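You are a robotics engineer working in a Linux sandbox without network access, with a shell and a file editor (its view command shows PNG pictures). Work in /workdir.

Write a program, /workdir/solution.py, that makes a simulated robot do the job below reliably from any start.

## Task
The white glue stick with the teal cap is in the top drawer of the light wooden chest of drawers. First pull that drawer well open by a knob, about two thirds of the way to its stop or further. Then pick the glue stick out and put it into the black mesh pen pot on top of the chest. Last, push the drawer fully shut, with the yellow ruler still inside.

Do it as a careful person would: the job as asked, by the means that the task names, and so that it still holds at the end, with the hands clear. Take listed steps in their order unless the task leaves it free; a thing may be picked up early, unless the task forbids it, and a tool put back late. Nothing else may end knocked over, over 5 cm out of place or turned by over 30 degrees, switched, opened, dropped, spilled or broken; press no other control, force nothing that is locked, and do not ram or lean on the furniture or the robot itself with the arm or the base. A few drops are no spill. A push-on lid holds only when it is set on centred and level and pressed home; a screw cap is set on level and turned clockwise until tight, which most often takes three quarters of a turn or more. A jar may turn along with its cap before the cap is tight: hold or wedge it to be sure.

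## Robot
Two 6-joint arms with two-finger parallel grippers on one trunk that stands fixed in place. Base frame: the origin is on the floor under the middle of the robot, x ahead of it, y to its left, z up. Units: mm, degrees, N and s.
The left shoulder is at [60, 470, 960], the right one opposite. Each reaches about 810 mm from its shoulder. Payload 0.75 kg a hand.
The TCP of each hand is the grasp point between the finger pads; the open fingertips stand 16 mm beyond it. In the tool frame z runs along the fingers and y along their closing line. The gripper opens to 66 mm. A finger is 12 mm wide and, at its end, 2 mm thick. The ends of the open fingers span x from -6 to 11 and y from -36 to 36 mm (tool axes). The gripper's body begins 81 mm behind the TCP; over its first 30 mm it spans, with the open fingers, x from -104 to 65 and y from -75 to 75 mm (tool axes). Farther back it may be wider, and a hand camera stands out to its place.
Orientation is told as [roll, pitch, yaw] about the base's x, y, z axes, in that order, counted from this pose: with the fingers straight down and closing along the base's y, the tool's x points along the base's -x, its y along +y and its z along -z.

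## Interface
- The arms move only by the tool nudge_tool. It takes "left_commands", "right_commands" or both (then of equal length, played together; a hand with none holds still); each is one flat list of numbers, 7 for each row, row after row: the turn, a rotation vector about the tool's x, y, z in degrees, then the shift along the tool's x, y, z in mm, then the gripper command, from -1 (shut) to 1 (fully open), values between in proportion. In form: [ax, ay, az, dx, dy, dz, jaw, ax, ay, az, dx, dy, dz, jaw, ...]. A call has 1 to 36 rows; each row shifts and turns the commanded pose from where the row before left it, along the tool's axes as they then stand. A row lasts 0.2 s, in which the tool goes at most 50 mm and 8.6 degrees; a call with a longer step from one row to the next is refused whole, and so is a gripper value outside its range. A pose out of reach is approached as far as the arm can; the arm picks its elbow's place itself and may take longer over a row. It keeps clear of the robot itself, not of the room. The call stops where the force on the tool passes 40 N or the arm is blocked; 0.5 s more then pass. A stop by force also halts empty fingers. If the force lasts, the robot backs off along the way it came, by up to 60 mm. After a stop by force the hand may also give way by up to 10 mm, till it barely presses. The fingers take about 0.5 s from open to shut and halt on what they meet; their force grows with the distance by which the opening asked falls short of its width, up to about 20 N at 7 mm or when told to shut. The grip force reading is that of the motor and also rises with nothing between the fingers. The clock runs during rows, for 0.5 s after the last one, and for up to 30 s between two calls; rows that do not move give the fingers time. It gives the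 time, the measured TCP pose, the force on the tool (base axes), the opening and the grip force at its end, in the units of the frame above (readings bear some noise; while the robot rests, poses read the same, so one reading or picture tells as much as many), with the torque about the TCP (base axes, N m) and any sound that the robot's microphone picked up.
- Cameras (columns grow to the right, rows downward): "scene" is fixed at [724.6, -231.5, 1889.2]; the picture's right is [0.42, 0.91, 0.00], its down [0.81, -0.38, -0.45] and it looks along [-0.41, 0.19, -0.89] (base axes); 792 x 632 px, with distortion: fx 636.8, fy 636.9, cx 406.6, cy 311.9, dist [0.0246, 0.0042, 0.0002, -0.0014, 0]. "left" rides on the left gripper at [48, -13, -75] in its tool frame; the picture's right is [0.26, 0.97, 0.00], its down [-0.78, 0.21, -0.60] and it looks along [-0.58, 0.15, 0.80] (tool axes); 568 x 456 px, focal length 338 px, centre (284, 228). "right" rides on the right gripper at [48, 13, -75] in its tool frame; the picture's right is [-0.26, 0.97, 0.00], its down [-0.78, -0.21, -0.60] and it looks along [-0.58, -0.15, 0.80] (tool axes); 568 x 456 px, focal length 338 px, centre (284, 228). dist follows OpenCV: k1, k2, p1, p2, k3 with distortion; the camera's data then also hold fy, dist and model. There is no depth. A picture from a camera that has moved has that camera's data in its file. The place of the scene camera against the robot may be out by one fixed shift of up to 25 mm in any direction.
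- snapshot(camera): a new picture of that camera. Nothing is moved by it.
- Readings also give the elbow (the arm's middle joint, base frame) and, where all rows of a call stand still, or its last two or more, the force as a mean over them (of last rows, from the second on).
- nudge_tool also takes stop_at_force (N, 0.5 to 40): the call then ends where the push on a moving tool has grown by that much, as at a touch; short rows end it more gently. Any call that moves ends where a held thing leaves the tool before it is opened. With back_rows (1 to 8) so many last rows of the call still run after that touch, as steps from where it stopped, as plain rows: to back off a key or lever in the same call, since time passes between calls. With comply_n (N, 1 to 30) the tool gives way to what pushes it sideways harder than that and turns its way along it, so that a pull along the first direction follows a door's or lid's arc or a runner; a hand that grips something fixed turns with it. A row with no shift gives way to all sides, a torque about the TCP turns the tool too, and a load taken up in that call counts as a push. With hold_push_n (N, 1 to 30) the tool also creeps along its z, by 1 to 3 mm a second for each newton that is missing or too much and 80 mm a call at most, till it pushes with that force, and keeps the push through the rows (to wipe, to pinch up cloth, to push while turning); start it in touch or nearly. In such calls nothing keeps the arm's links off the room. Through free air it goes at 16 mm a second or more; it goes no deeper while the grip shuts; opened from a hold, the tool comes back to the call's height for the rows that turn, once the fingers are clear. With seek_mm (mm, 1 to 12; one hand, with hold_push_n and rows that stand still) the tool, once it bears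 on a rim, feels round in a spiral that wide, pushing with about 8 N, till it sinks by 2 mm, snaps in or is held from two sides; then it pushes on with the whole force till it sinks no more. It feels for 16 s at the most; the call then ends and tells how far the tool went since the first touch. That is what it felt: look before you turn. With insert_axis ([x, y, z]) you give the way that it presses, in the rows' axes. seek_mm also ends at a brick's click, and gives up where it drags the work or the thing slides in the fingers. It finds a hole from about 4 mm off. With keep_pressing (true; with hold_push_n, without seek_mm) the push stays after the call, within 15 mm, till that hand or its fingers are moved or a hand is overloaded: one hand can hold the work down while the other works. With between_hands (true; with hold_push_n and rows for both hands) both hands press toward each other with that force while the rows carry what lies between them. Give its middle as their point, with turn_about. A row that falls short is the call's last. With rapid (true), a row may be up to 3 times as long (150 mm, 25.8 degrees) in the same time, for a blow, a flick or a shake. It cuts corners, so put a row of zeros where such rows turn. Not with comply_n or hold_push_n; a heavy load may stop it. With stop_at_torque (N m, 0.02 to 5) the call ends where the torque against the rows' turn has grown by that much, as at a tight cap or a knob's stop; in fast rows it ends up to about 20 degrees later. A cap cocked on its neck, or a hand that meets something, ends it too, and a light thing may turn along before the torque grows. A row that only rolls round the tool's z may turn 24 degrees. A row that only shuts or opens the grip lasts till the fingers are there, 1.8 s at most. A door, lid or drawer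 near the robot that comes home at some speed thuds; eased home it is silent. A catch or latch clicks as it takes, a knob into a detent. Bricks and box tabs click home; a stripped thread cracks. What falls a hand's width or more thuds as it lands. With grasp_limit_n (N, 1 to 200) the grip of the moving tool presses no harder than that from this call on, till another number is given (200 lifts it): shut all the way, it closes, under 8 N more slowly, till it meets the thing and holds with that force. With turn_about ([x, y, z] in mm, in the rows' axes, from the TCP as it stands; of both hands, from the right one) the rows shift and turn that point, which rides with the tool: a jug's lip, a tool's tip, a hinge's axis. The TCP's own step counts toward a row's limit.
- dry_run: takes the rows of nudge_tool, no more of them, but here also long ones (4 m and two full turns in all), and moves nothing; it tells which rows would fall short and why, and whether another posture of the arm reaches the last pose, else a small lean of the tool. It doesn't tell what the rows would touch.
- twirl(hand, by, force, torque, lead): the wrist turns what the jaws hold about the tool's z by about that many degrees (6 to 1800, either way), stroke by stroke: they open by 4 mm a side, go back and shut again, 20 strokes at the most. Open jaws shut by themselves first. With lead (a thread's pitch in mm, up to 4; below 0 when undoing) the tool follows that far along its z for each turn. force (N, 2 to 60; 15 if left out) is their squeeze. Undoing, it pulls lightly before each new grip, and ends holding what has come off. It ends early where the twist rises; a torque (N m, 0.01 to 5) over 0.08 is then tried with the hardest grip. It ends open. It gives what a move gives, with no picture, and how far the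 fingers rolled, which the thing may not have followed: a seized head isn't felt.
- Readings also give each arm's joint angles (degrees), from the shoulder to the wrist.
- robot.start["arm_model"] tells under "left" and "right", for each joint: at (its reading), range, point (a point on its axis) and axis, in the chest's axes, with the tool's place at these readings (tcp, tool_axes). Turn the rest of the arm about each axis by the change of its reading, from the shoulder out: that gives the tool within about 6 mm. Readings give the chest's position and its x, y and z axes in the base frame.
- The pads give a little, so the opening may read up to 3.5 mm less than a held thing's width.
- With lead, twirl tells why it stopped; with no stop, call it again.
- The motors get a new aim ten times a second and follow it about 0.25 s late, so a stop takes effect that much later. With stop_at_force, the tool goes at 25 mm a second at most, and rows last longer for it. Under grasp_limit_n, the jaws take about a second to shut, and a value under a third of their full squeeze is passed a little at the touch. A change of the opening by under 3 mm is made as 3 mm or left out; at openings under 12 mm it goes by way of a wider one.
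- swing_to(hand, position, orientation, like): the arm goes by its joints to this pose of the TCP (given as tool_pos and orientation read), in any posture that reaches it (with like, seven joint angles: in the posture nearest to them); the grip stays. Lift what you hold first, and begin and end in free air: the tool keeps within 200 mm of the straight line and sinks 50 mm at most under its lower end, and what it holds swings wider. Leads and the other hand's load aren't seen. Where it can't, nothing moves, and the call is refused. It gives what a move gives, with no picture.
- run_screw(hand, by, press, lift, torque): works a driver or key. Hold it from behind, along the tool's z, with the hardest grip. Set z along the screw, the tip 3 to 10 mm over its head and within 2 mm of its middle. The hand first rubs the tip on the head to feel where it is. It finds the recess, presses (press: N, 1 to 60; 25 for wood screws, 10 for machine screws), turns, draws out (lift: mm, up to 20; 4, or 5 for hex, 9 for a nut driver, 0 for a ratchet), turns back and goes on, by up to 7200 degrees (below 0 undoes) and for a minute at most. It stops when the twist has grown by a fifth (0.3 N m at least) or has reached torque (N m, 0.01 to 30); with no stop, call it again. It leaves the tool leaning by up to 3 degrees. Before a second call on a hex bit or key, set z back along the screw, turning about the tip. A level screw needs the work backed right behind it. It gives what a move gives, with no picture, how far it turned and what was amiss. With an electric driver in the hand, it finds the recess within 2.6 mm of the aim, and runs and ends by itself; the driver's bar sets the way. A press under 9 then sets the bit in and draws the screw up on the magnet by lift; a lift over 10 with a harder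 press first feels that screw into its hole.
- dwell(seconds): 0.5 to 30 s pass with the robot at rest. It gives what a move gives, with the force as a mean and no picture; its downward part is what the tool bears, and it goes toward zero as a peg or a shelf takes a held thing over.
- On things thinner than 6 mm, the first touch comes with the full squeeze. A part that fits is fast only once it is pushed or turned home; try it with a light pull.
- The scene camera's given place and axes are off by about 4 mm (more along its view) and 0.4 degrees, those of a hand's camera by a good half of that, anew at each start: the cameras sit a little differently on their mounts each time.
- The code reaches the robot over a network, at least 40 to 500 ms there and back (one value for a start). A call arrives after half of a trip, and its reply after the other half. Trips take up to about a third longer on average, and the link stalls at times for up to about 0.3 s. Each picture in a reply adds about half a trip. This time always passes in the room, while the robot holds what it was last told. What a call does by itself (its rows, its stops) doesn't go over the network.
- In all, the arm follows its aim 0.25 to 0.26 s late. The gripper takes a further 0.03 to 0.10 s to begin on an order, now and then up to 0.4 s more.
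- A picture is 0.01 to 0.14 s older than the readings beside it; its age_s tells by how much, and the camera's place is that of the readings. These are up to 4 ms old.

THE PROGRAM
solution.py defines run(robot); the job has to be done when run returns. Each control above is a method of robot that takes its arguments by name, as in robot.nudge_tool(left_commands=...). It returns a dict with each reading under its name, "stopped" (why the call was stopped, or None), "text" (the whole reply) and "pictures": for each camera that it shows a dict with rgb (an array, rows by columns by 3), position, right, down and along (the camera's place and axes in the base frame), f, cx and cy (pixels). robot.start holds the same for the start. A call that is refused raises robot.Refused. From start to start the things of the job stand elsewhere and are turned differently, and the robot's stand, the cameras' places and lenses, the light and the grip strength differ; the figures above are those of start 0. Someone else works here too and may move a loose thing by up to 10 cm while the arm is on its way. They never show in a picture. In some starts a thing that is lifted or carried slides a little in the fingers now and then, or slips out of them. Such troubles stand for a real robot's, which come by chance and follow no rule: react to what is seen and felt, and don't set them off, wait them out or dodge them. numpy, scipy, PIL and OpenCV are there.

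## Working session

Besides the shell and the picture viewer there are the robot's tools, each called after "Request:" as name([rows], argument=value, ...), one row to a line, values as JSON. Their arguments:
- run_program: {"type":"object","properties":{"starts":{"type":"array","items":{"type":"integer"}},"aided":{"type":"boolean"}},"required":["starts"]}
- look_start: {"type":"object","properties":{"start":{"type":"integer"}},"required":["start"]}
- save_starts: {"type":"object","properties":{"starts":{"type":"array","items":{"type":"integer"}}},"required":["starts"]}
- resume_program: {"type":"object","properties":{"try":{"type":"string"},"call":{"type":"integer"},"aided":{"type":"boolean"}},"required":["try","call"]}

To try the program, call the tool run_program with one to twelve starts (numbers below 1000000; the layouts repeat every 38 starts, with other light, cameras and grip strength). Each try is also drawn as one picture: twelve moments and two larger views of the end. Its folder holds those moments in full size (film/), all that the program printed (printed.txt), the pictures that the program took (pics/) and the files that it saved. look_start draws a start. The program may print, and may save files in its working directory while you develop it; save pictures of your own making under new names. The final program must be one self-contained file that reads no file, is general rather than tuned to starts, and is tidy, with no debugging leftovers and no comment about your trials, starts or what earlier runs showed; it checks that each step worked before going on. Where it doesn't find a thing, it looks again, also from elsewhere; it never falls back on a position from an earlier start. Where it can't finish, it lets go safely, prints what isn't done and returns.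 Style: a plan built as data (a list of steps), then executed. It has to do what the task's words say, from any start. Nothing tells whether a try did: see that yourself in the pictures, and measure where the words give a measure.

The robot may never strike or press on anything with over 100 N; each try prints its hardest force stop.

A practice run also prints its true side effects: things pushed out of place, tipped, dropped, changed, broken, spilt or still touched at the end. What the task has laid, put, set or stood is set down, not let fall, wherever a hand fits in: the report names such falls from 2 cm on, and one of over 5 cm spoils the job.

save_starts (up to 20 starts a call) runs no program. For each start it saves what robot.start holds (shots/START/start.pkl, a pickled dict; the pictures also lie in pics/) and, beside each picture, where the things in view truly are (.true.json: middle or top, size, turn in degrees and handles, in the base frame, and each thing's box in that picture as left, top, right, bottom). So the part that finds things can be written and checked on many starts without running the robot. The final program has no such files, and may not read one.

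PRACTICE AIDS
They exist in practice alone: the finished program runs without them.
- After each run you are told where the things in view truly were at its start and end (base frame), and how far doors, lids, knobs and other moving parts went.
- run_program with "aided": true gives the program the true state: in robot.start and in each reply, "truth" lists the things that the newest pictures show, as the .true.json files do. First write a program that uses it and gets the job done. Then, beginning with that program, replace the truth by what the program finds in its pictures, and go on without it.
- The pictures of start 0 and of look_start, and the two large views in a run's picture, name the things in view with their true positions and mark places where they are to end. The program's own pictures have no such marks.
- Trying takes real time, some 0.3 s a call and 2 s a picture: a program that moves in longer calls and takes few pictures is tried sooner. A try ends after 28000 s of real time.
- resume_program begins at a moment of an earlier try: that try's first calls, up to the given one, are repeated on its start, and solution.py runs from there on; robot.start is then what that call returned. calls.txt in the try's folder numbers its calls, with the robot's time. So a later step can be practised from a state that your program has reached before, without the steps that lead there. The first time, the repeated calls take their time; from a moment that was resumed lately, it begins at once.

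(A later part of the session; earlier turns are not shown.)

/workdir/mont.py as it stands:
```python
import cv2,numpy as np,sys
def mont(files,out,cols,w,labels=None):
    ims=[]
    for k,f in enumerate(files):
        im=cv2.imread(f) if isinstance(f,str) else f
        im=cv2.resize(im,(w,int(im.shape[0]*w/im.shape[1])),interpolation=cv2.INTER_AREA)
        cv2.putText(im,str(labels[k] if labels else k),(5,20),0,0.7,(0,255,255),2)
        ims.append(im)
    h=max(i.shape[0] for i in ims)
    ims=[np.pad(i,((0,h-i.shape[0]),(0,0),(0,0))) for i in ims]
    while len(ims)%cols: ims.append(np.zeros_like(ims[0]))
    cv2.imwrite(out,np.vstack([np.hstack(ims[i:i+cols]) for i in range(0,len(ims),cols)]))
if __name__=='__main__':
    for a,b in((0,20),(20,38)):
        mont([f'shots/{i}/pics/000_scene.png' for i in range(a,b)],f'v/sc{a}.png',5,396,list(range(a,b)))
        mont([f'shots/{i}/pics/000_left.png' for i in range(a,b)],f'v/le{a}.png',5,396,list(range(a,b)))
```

View /workdir/v/sc0.png

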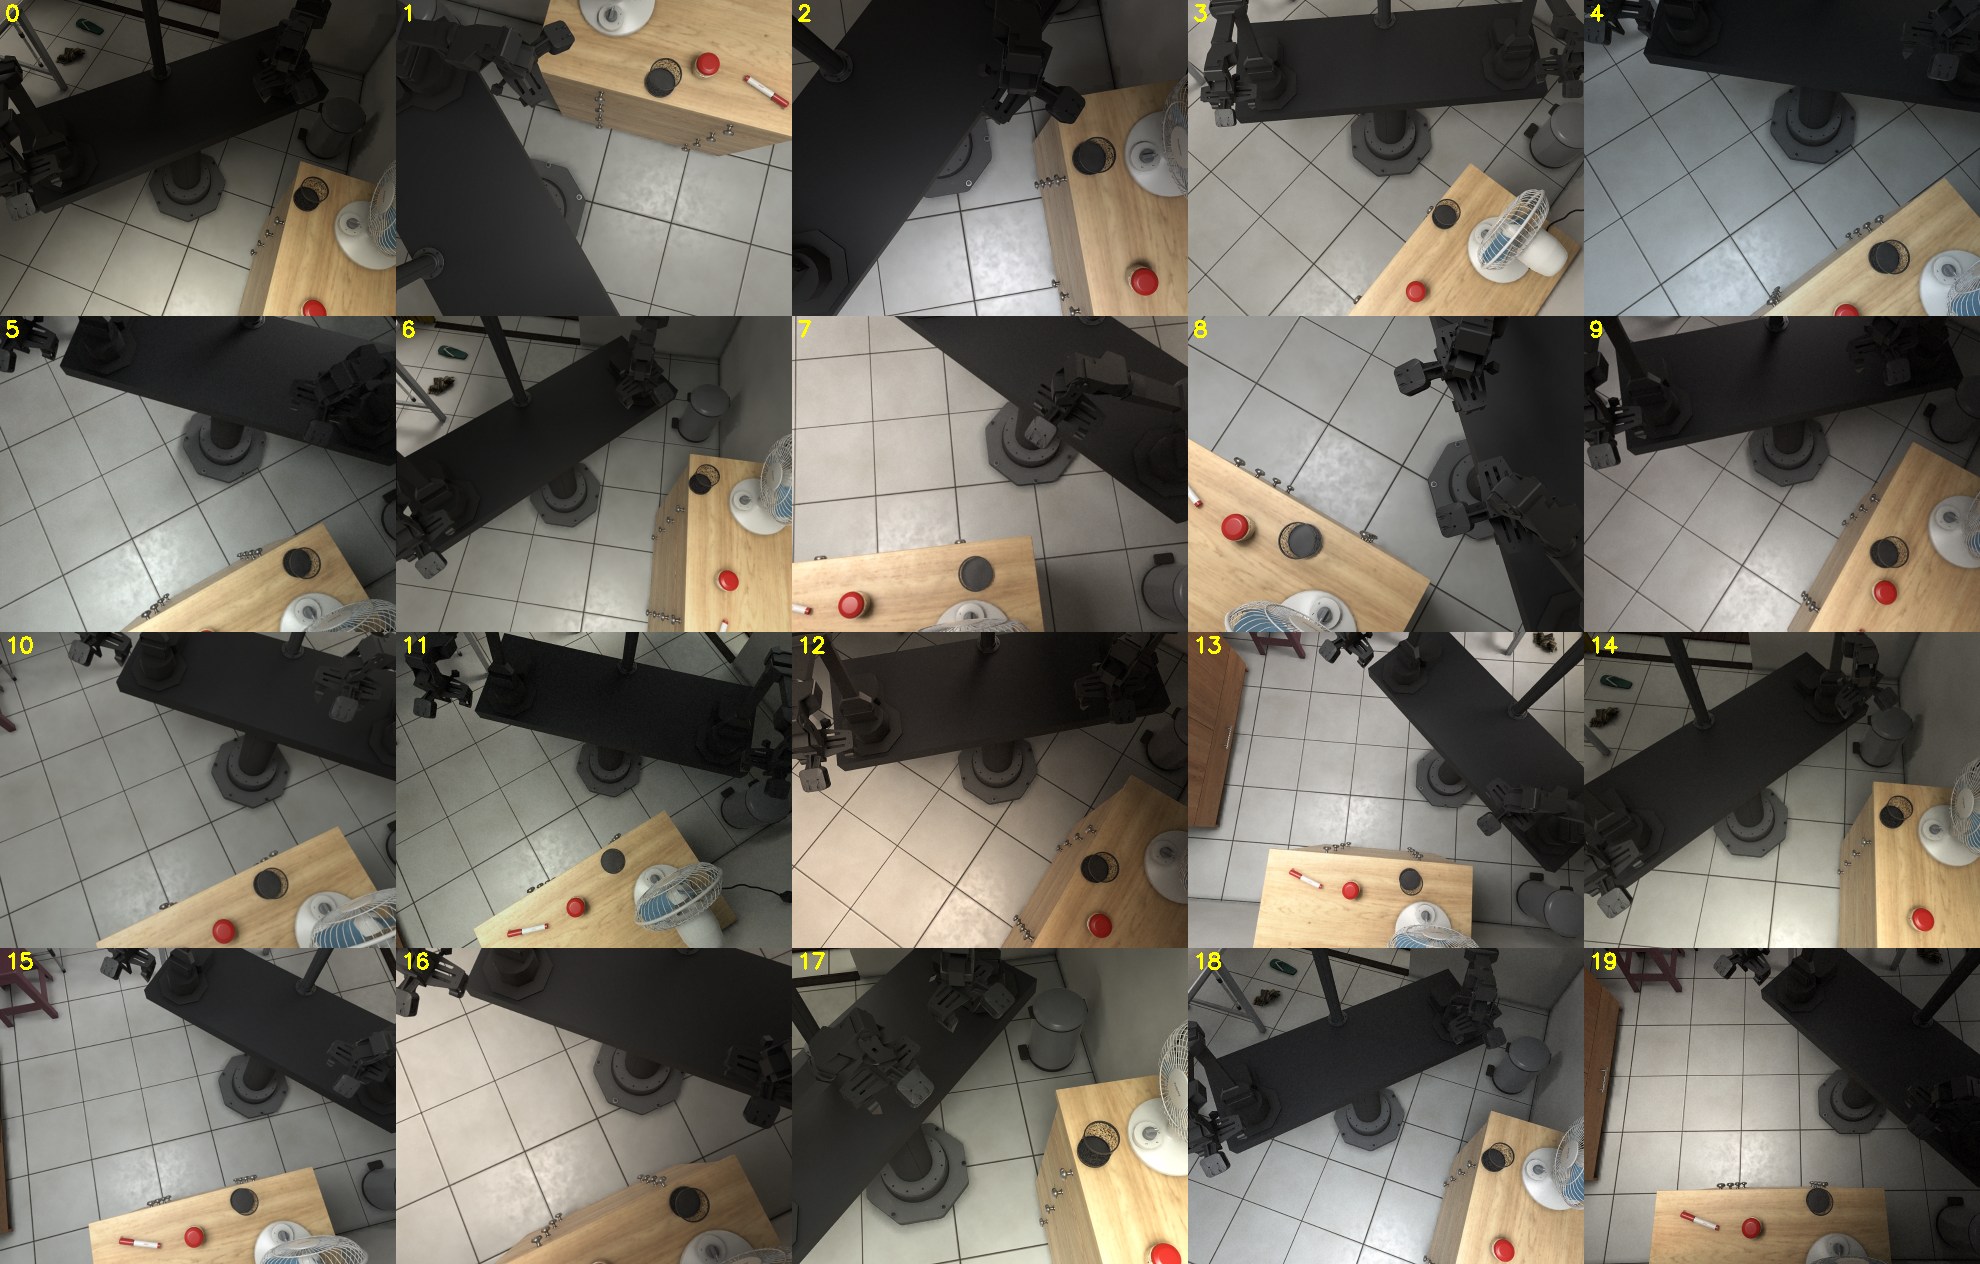

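View /workdir/v/sc20.png

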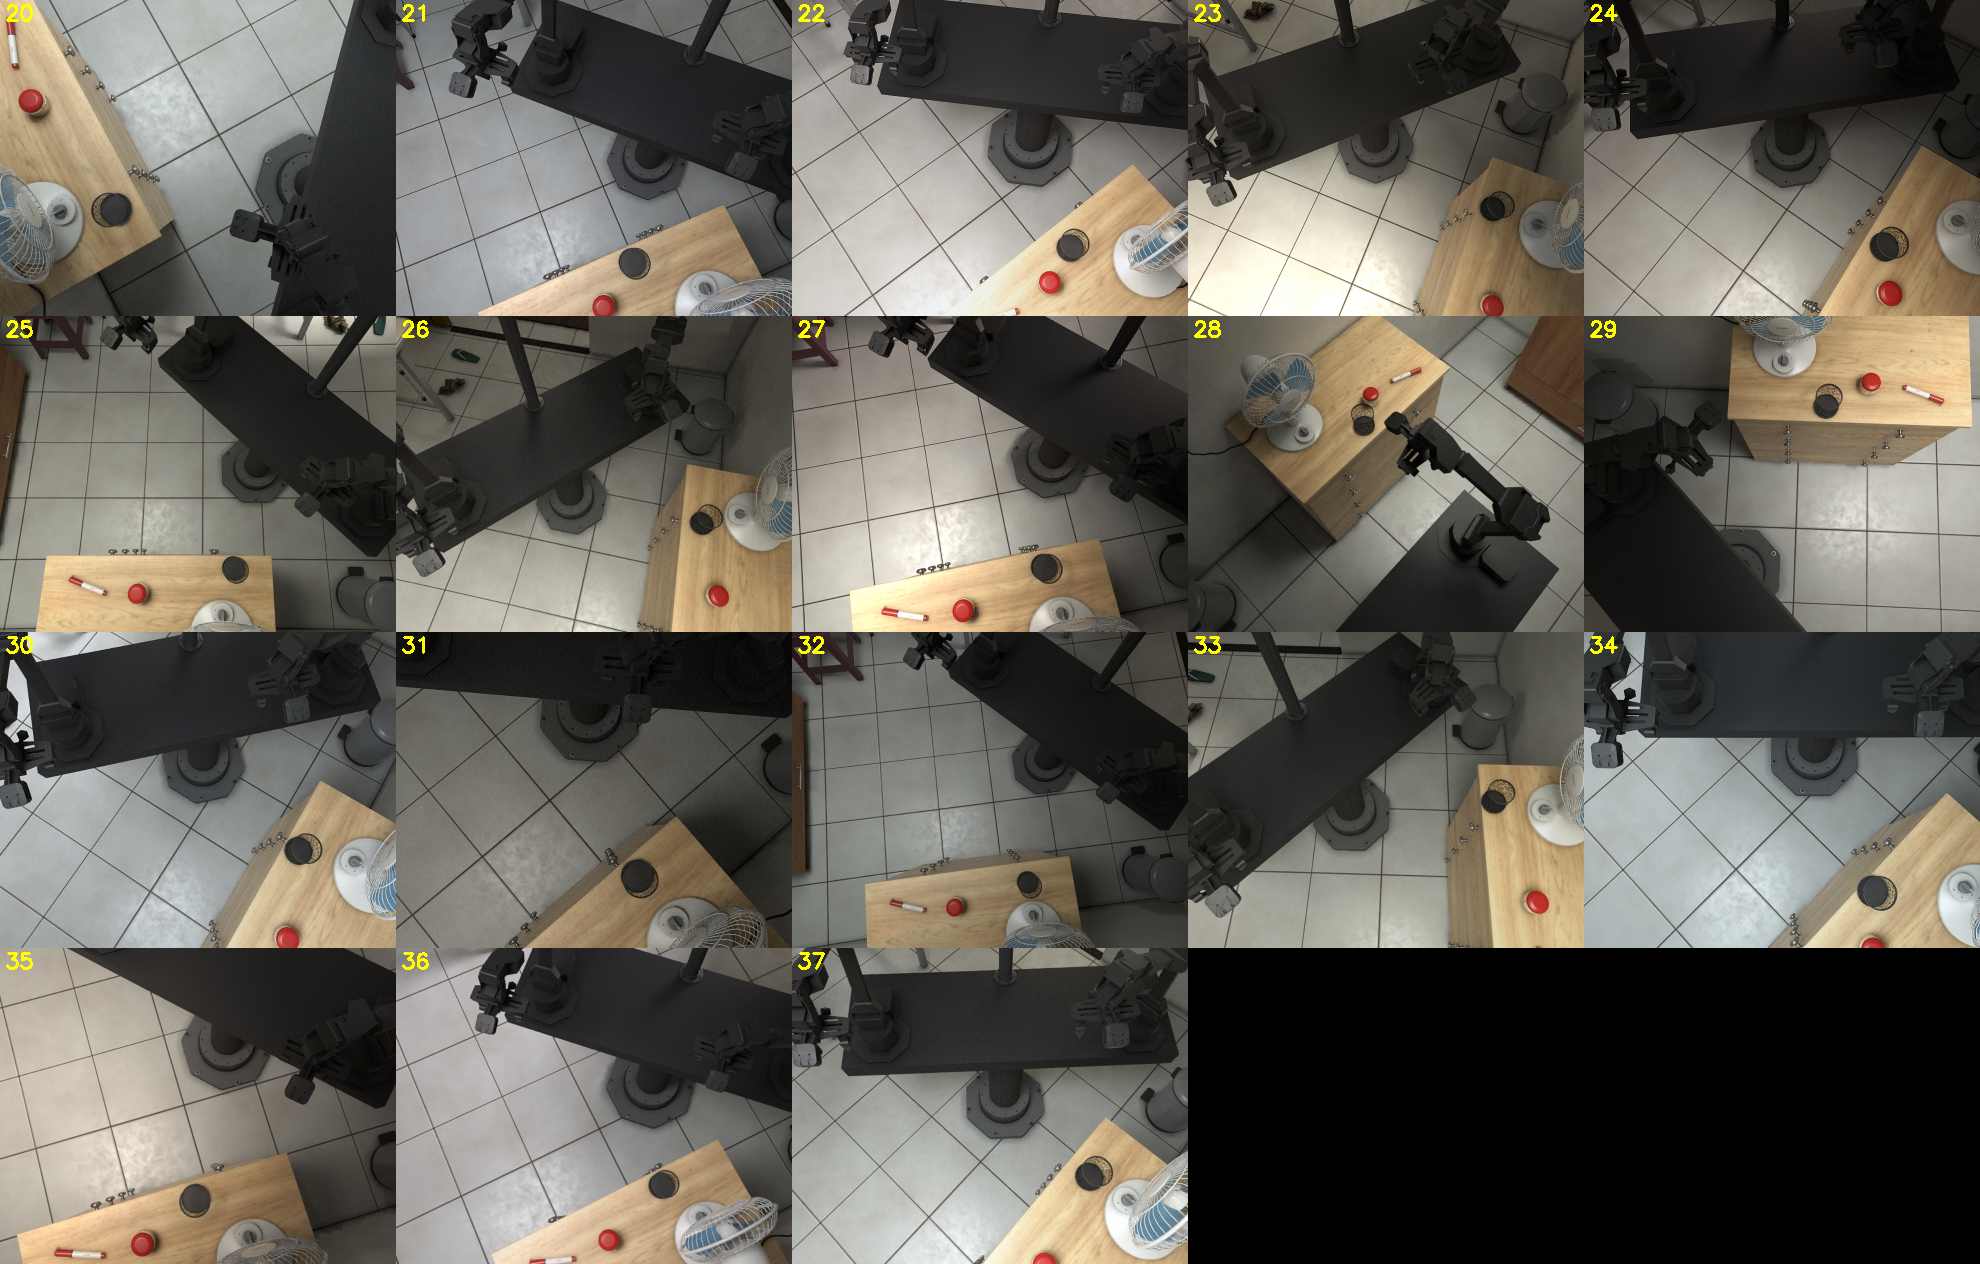

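View /workdir/v/le0.png

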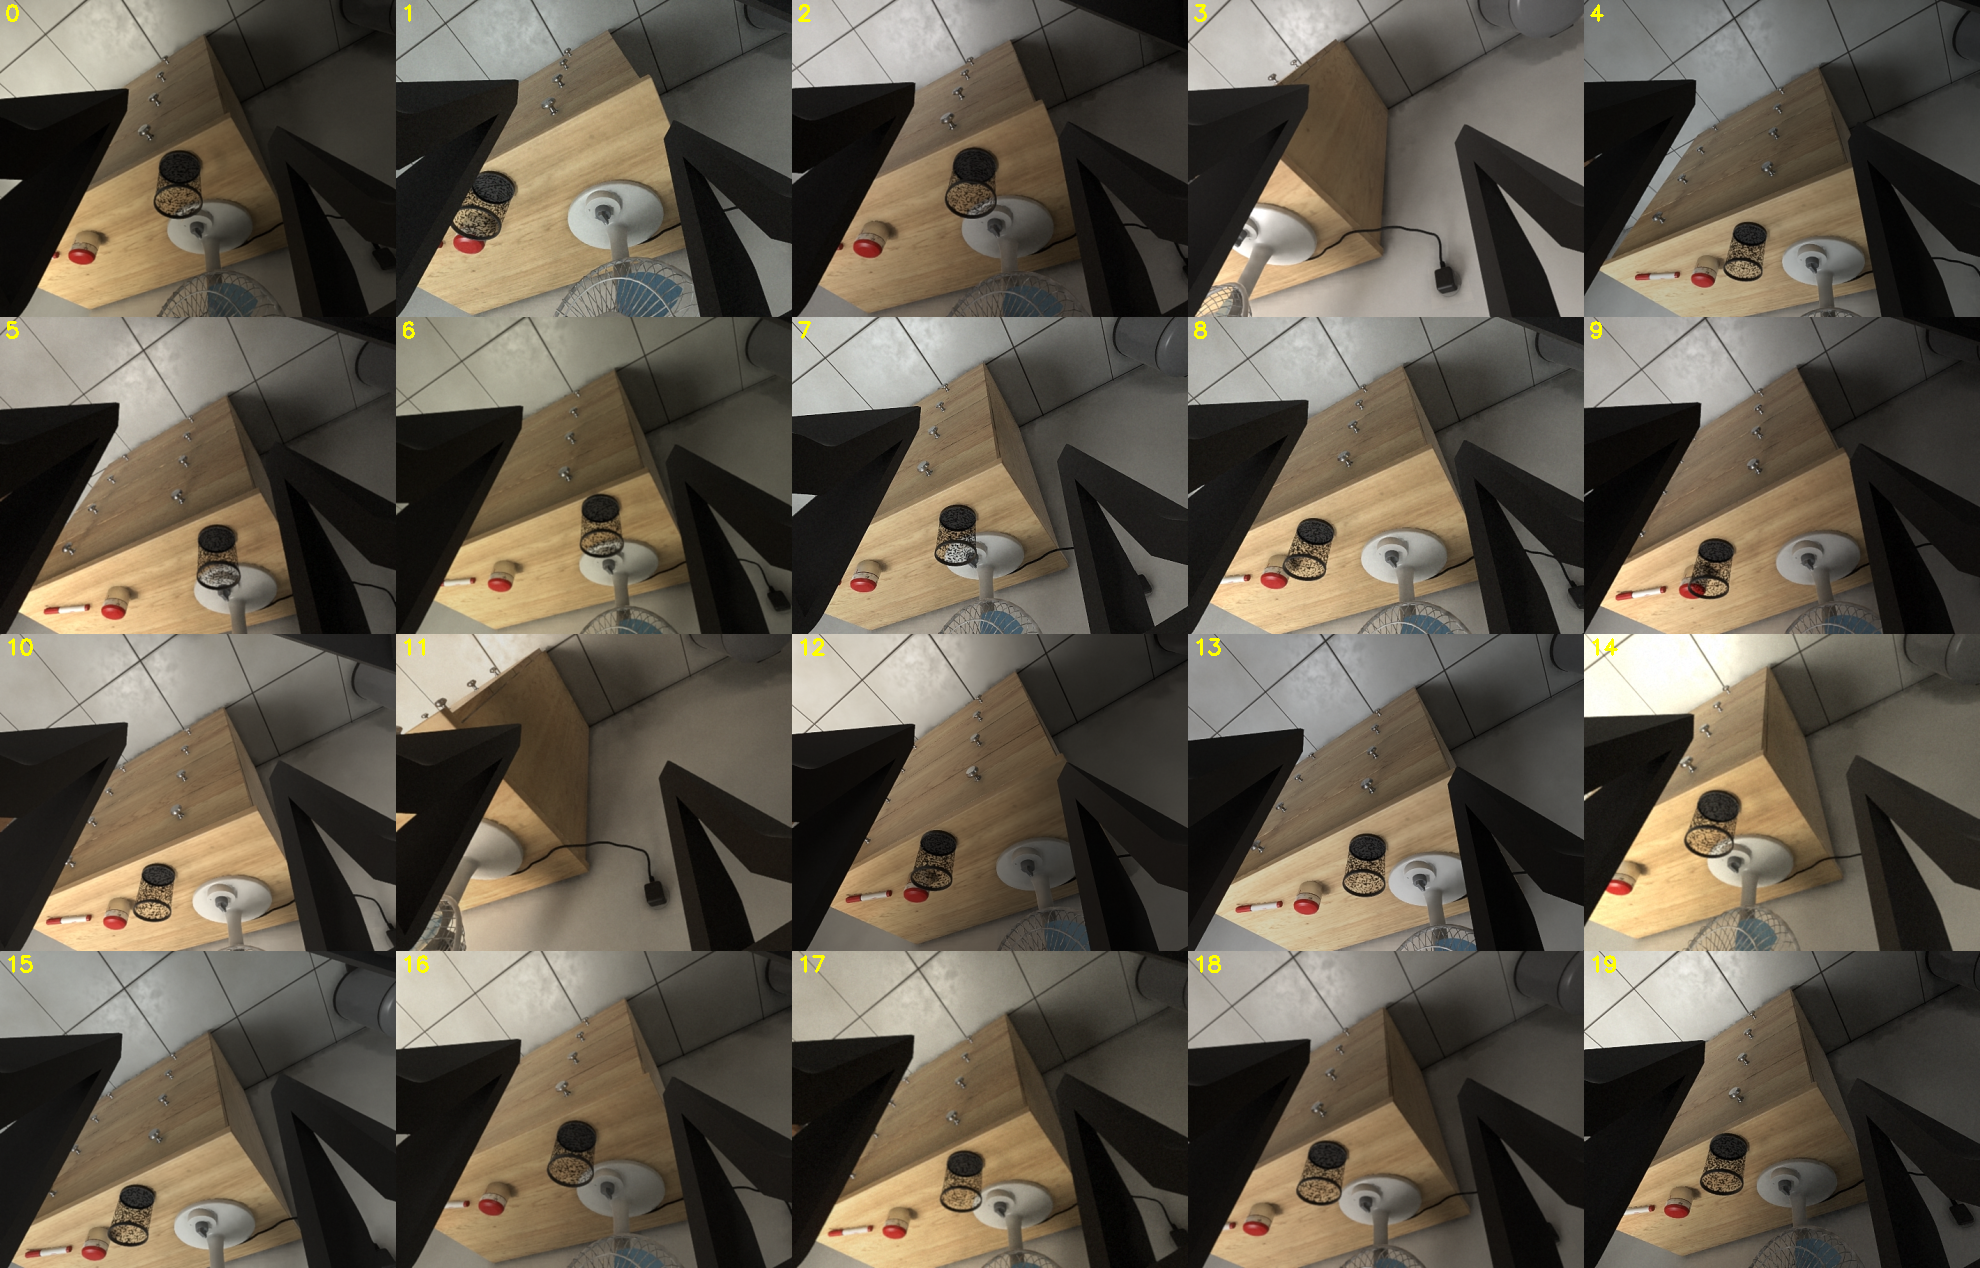

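Request:
look_start(start=28)

```text
time: 0.0
left_tool_pos: [300.8, 469.8, 1183.0]
left_orientation: [0.1, 0.4, 0.1]
left_force: [-0.2, -0.2, 0.0]
left_moment: [-0.02, -0.02, 0.01]
left_grip_width: 65.9
left_gripper_force: 0.2
left_joint angles: [0.1, -17.5, 0.0, 84.2, -0.1, 113.7, 0.1]
left_elbow: [27.0, 470.1, 1264.2]
right_tool_pos: [295.3, -443.6, 1186.2]
right_orientation: [0.0, 0.3, 0.0]
right_force: [0.5, -0.2, -0.5]
right_moment: [0.02, 0.01, 0.0]
right_grip_width: 65.9
right_gripper_force: 0.2
right_joint angles: [6.4, -17.9, 0.0, 83.9, 0.1, 114.4, 6.3]
right_elbow: [25.3, -473.9, 1263.9]
chest position: [0.0, 0.1, 960.0]
chest axes: [[1.0, 0.0, 0.0], [0.0, 1.0, 0.0], [0.0, 0.0, 1.0]]
pictures: runs/003_start28/pics/000_scene.png, runs/003_start28/pics/000_right.png, runs/003_start28/pics/000_left.png
```

Request:
look_start(start=2)

```text
time: 0.0
left_tool_pos: [256.0, 136.9, 1185.1]
left_orientation: [0.4, 0.4, -0.1]
left_force: [-0.6, 0.3, -0.3]
left_moment: [0.0, -0.04, 0.04]
left_grip_width: 66.0
left_gripper_force: 0.1
left_joint angles: [59.5, 13.2, 0.0, 47.7, 0.1, 119.7, 59.4]
left_elbow: [124.1, 360.9, 1237.9]
right_tool_pos: [300.7, -470.3, 1158.2]
right_orientation: [0.0, 0.4, -0.2]
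right_force: [-0.4, -0.7, 0.0]
right_moment: [0.0, 0.05, -0.02]
right_grip_width: 66.0
right_gripper_force: 0.1
right_joint angles: [0.0, -19.2, 0.0, 90.7, 0.0, 108.9, 0.1]
right_elbow: [18.0, -470.1, 1263.1]
chest position: [0.1, -0.1, 960.1]
chest axes: [[1.0, 0.0, 0.0], [0.0, 1.0, 0.0], [0.0, 0.0, 1.0]]
pictures: runs/004_start2/pics/000_scene.png, runs/004_start2/pics/000_right.png, runs/004_start2/pics/000_left.png
```

View /workdir/runs/003_start28/pics/000_scene.png

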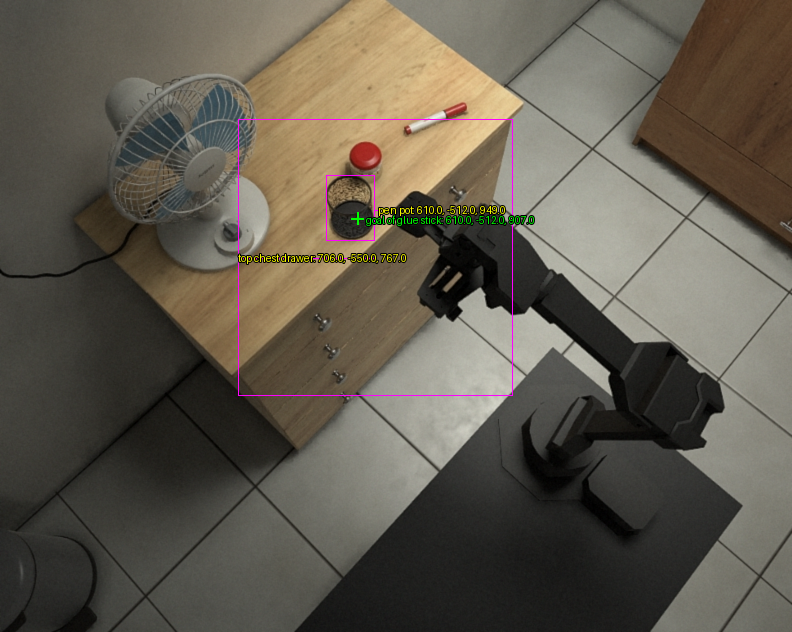

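View /workdir/runs/003_start28/pics/000_right.png

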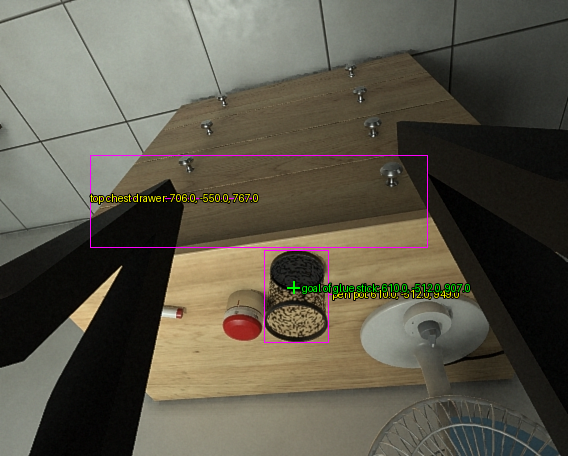

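View /workdir/shots/1/pics/000_scene.png

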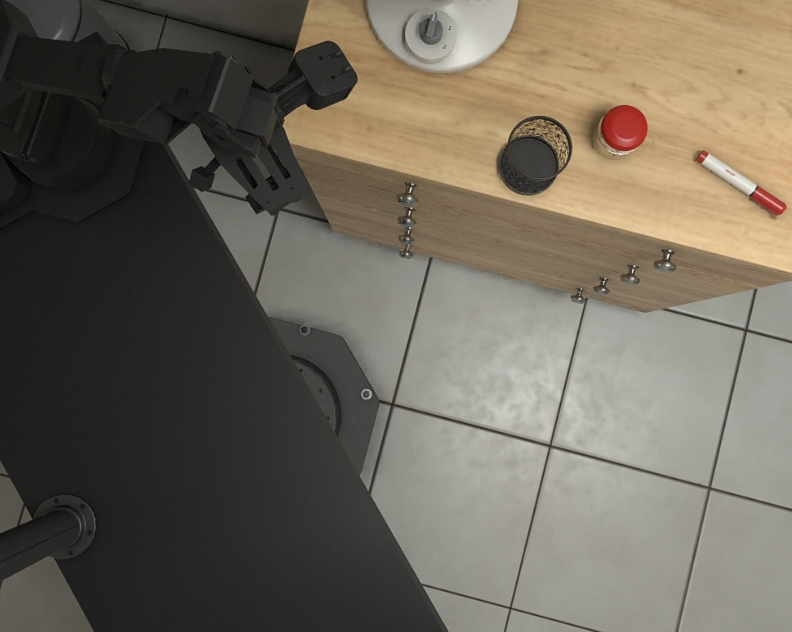

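```bash
cd /workdir; cat > lib.py <<'E'
import json,pickle,numpy as np,cv2
def load(i):
    s=pickle.load(open(f'/workdir/shots/{i}/start.pkl','rb'))
    th={}
    for c in ['scene','left','right']:
        for t in json.load(open(f'/workdir/shots/{i}/pics/000_{c}.true.json'))['things']:
            th.setdefault(t['name'],t)
    return s,th
def proj(p,X):
    X=np.asarray(X,float)
    R=np.array([p['right'],p['down'],p['along']])
    c=(X-np.array(p['position']))@R.T
    x=c[...,0]/c[...,2];y=c[...,1]/c[...,2]
    if 'dist' in p and p['dist'] is not None:
        k1,k2,p1,p2,k3=p['dist'];r2=x*x+y*y
        f=1+k1*r2+k2*r2*r2+k3*r2**3
        x,y=x*f+2*p1*x*y+p2*(r2+2*x*x),y*f+p1*(r2+2*y*y)+2*p2*x*y
    return np.stack([p['f']*x+p['cx'],p.get('fy',p['f'])*y+p['cy']],-1)
def frame(th):
    d=th['top chest drawer'];h=np.array(d['handles']);u=np.array(d['axis']);u/=np.linalg.norm(u)
    o=h.mean(0);o[2]=0
    return o,u,np.cross([0,0,1],u)
def rect(p,o,a,b,ra,rb,step):
    A,B=np.meshgrid(np.arange(*ra,step),np.arange(*rb,step))
    uv=proj(p,o+A[...,None]*a+B[...,None]*b).astype(np.float32)
    return cv2.remap(np.ascontiguousarray(p['rgb'][...,::-1]),uv[...,0],uv[...,1],cv2.INTER_LINEAR)
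E
python3 -c "
from lib import *
from mont import mont
ims=[]
L=[1,13,25,28,29,11]
for i in L:
    s,th=load(i);o,u,v=frame(th)
    im=rect(s['pictures']['scene'],o+[0,0,900],v,u,(-480,480),(-520,100),1)
    for a in range(-400,401,100):
        cv2.line(im,(a+480,0),(a+480,620),(255,255,0),1);cv2.putText(im,str(a),(a+482,610),0,.5,(0,255,255))
    for b in range(-500,100,100):
        cv2.line(im,(0,b+520),(960,b+520),(255,255,0),1);cv2.putText(im,str(b),(2,b+518),0,.5,(0,255,255))
    ims.append(im)
mont(ims,'v/a.png',2,960,L)
"
```

```text
(no output)
```

View /workdir/v/a.png

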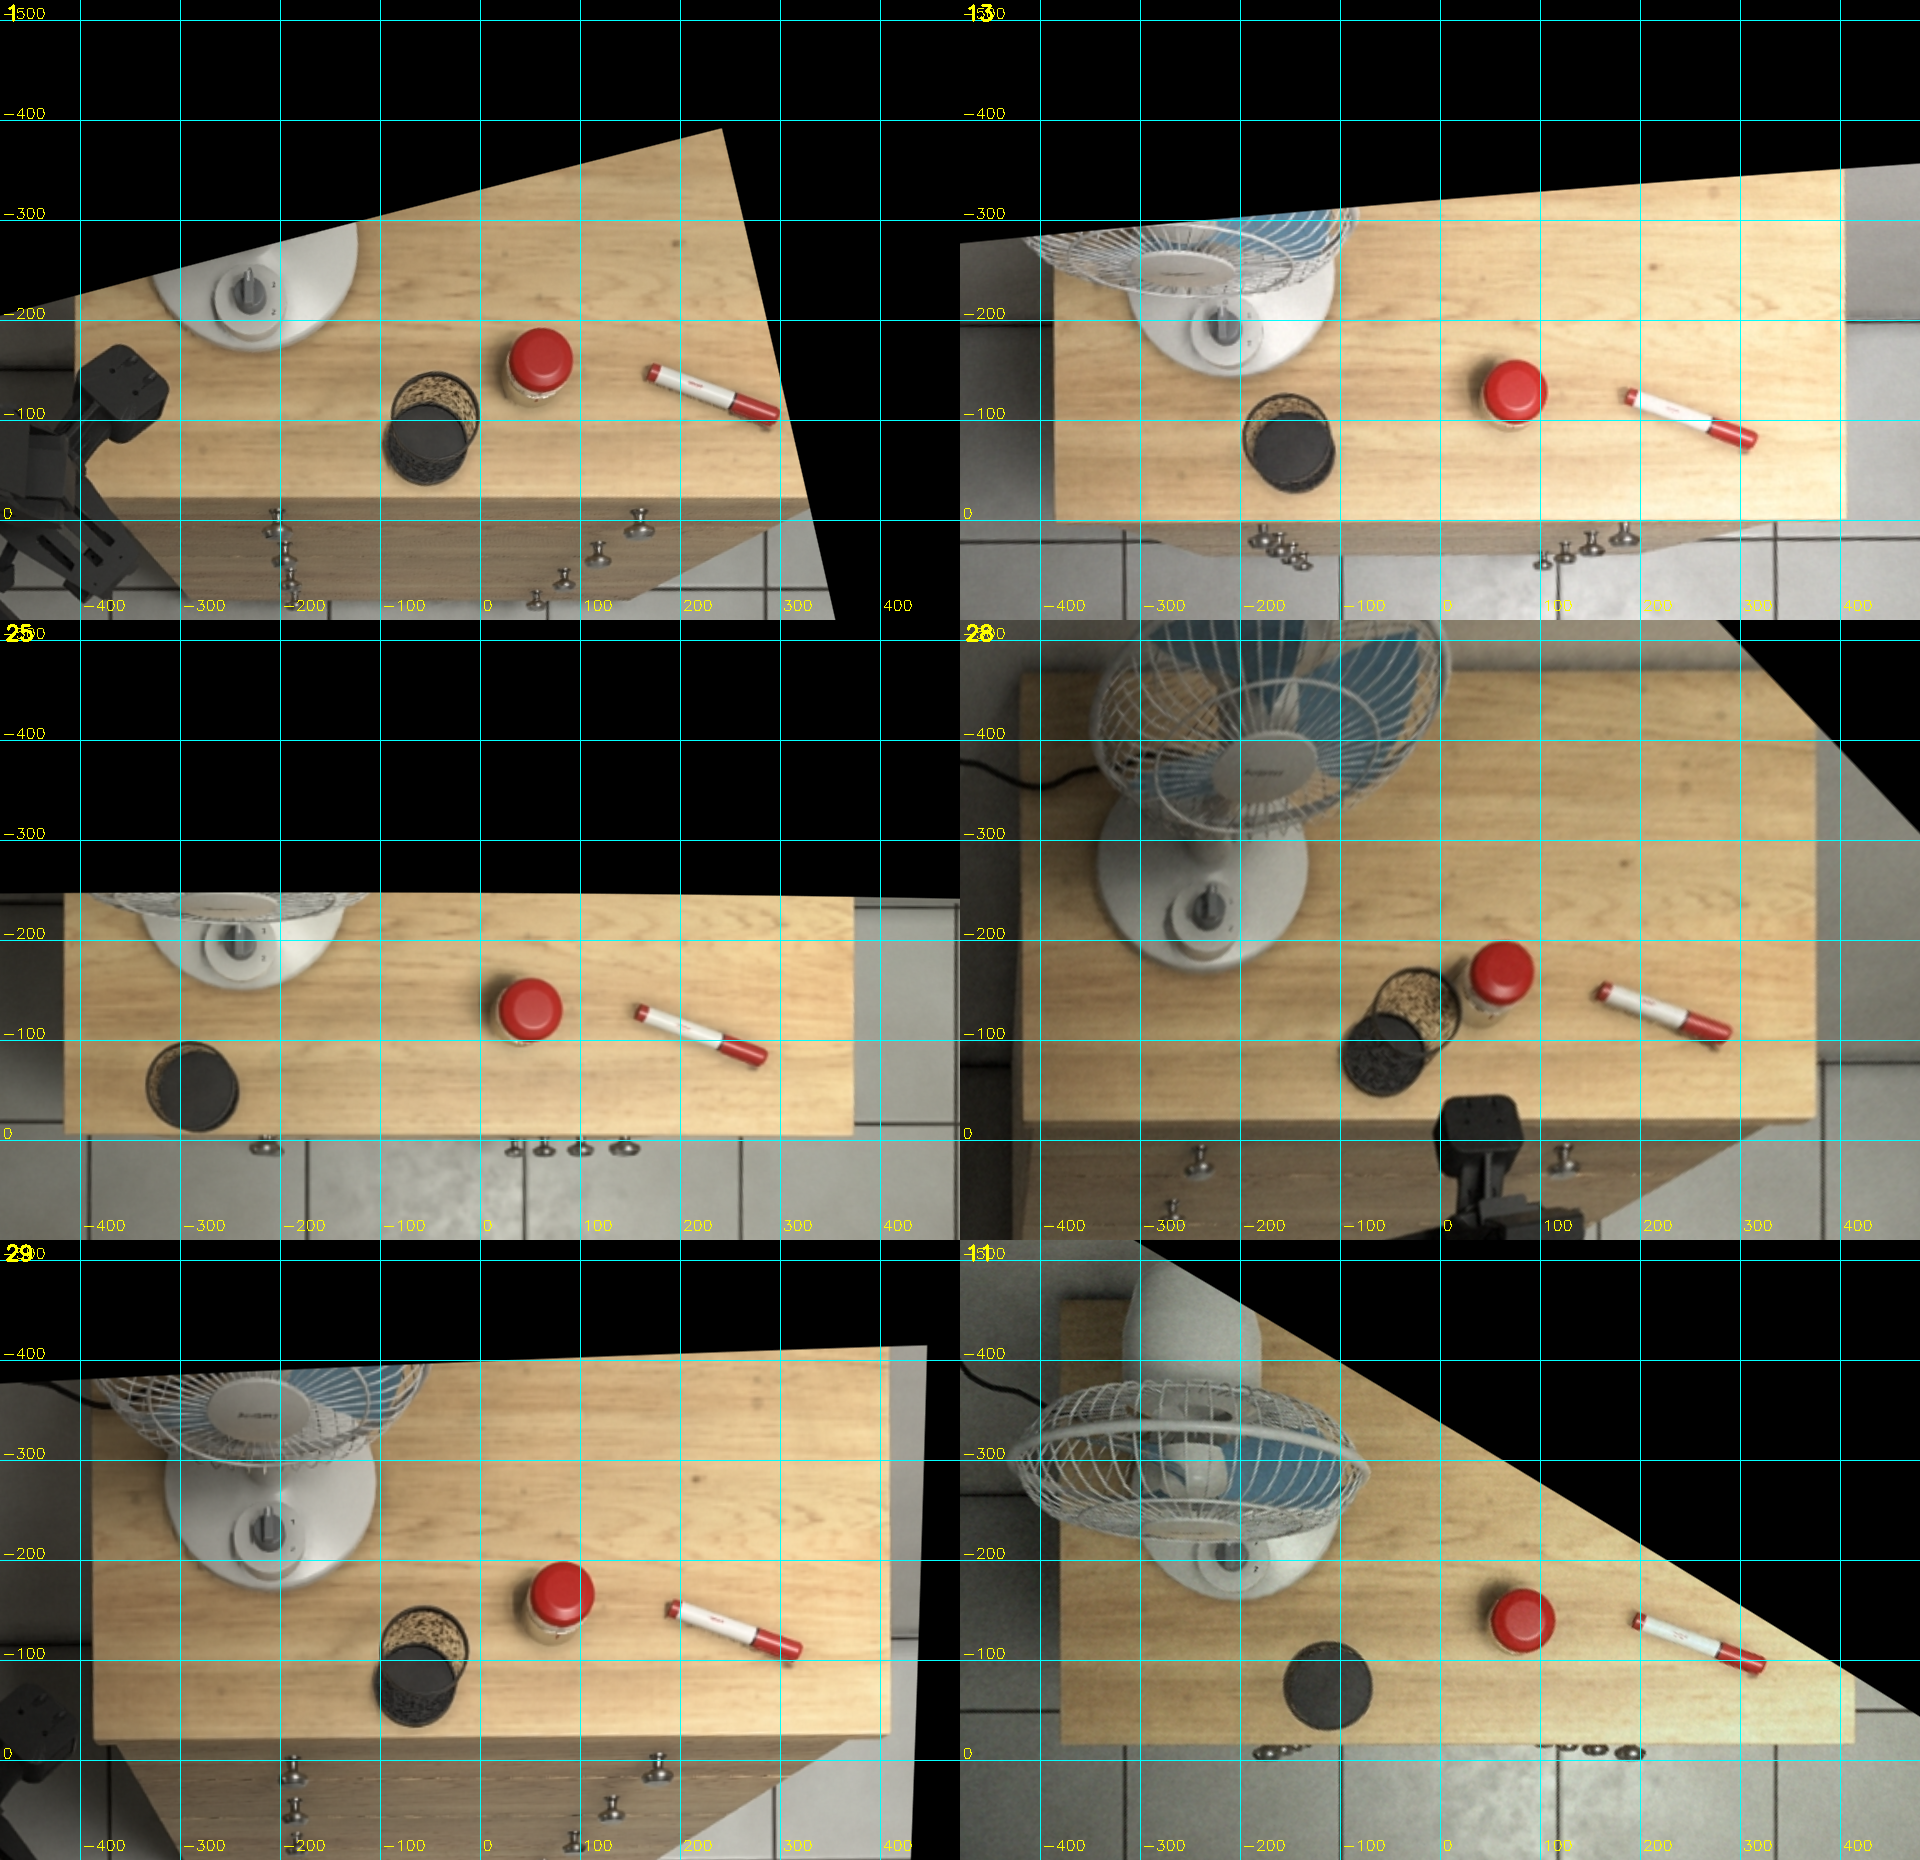

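```bash
cd /workdir; python3 -c "
from lib import *
from mont import mont
ims=[]
L=[1,3,22,28,0,25]
for i in L:
    s,th=load(i)
    im=rect(s['pictures']['scene'],np.array([0,0,833.]),np.array([0,1,0]),np.array([1,0,0]),(-700,700),(-350,450),1.5)
    im=(255*(im/255.)**.5).astype(np.uint8)
    for a in range(-600,601,100):
        x=int((a+700)/1.5);cv2.line(im,(x,0),(x,620),(255,255,0),1);cv2.putText(im,str(a),(x,520),0,.5,(0,255,255))
    for b in range(-300,401,100):
        y=int((b+350)/1.5);cv2.line(im,(0,y),(960,y),(255,255,0),1);cv2.putText(im,str(b),(2,y),0,.5,(0,255,255))
    ims.append(im)
mont(ims,'v/a.png',2,934,L)
"
```

```text
(no output)
```

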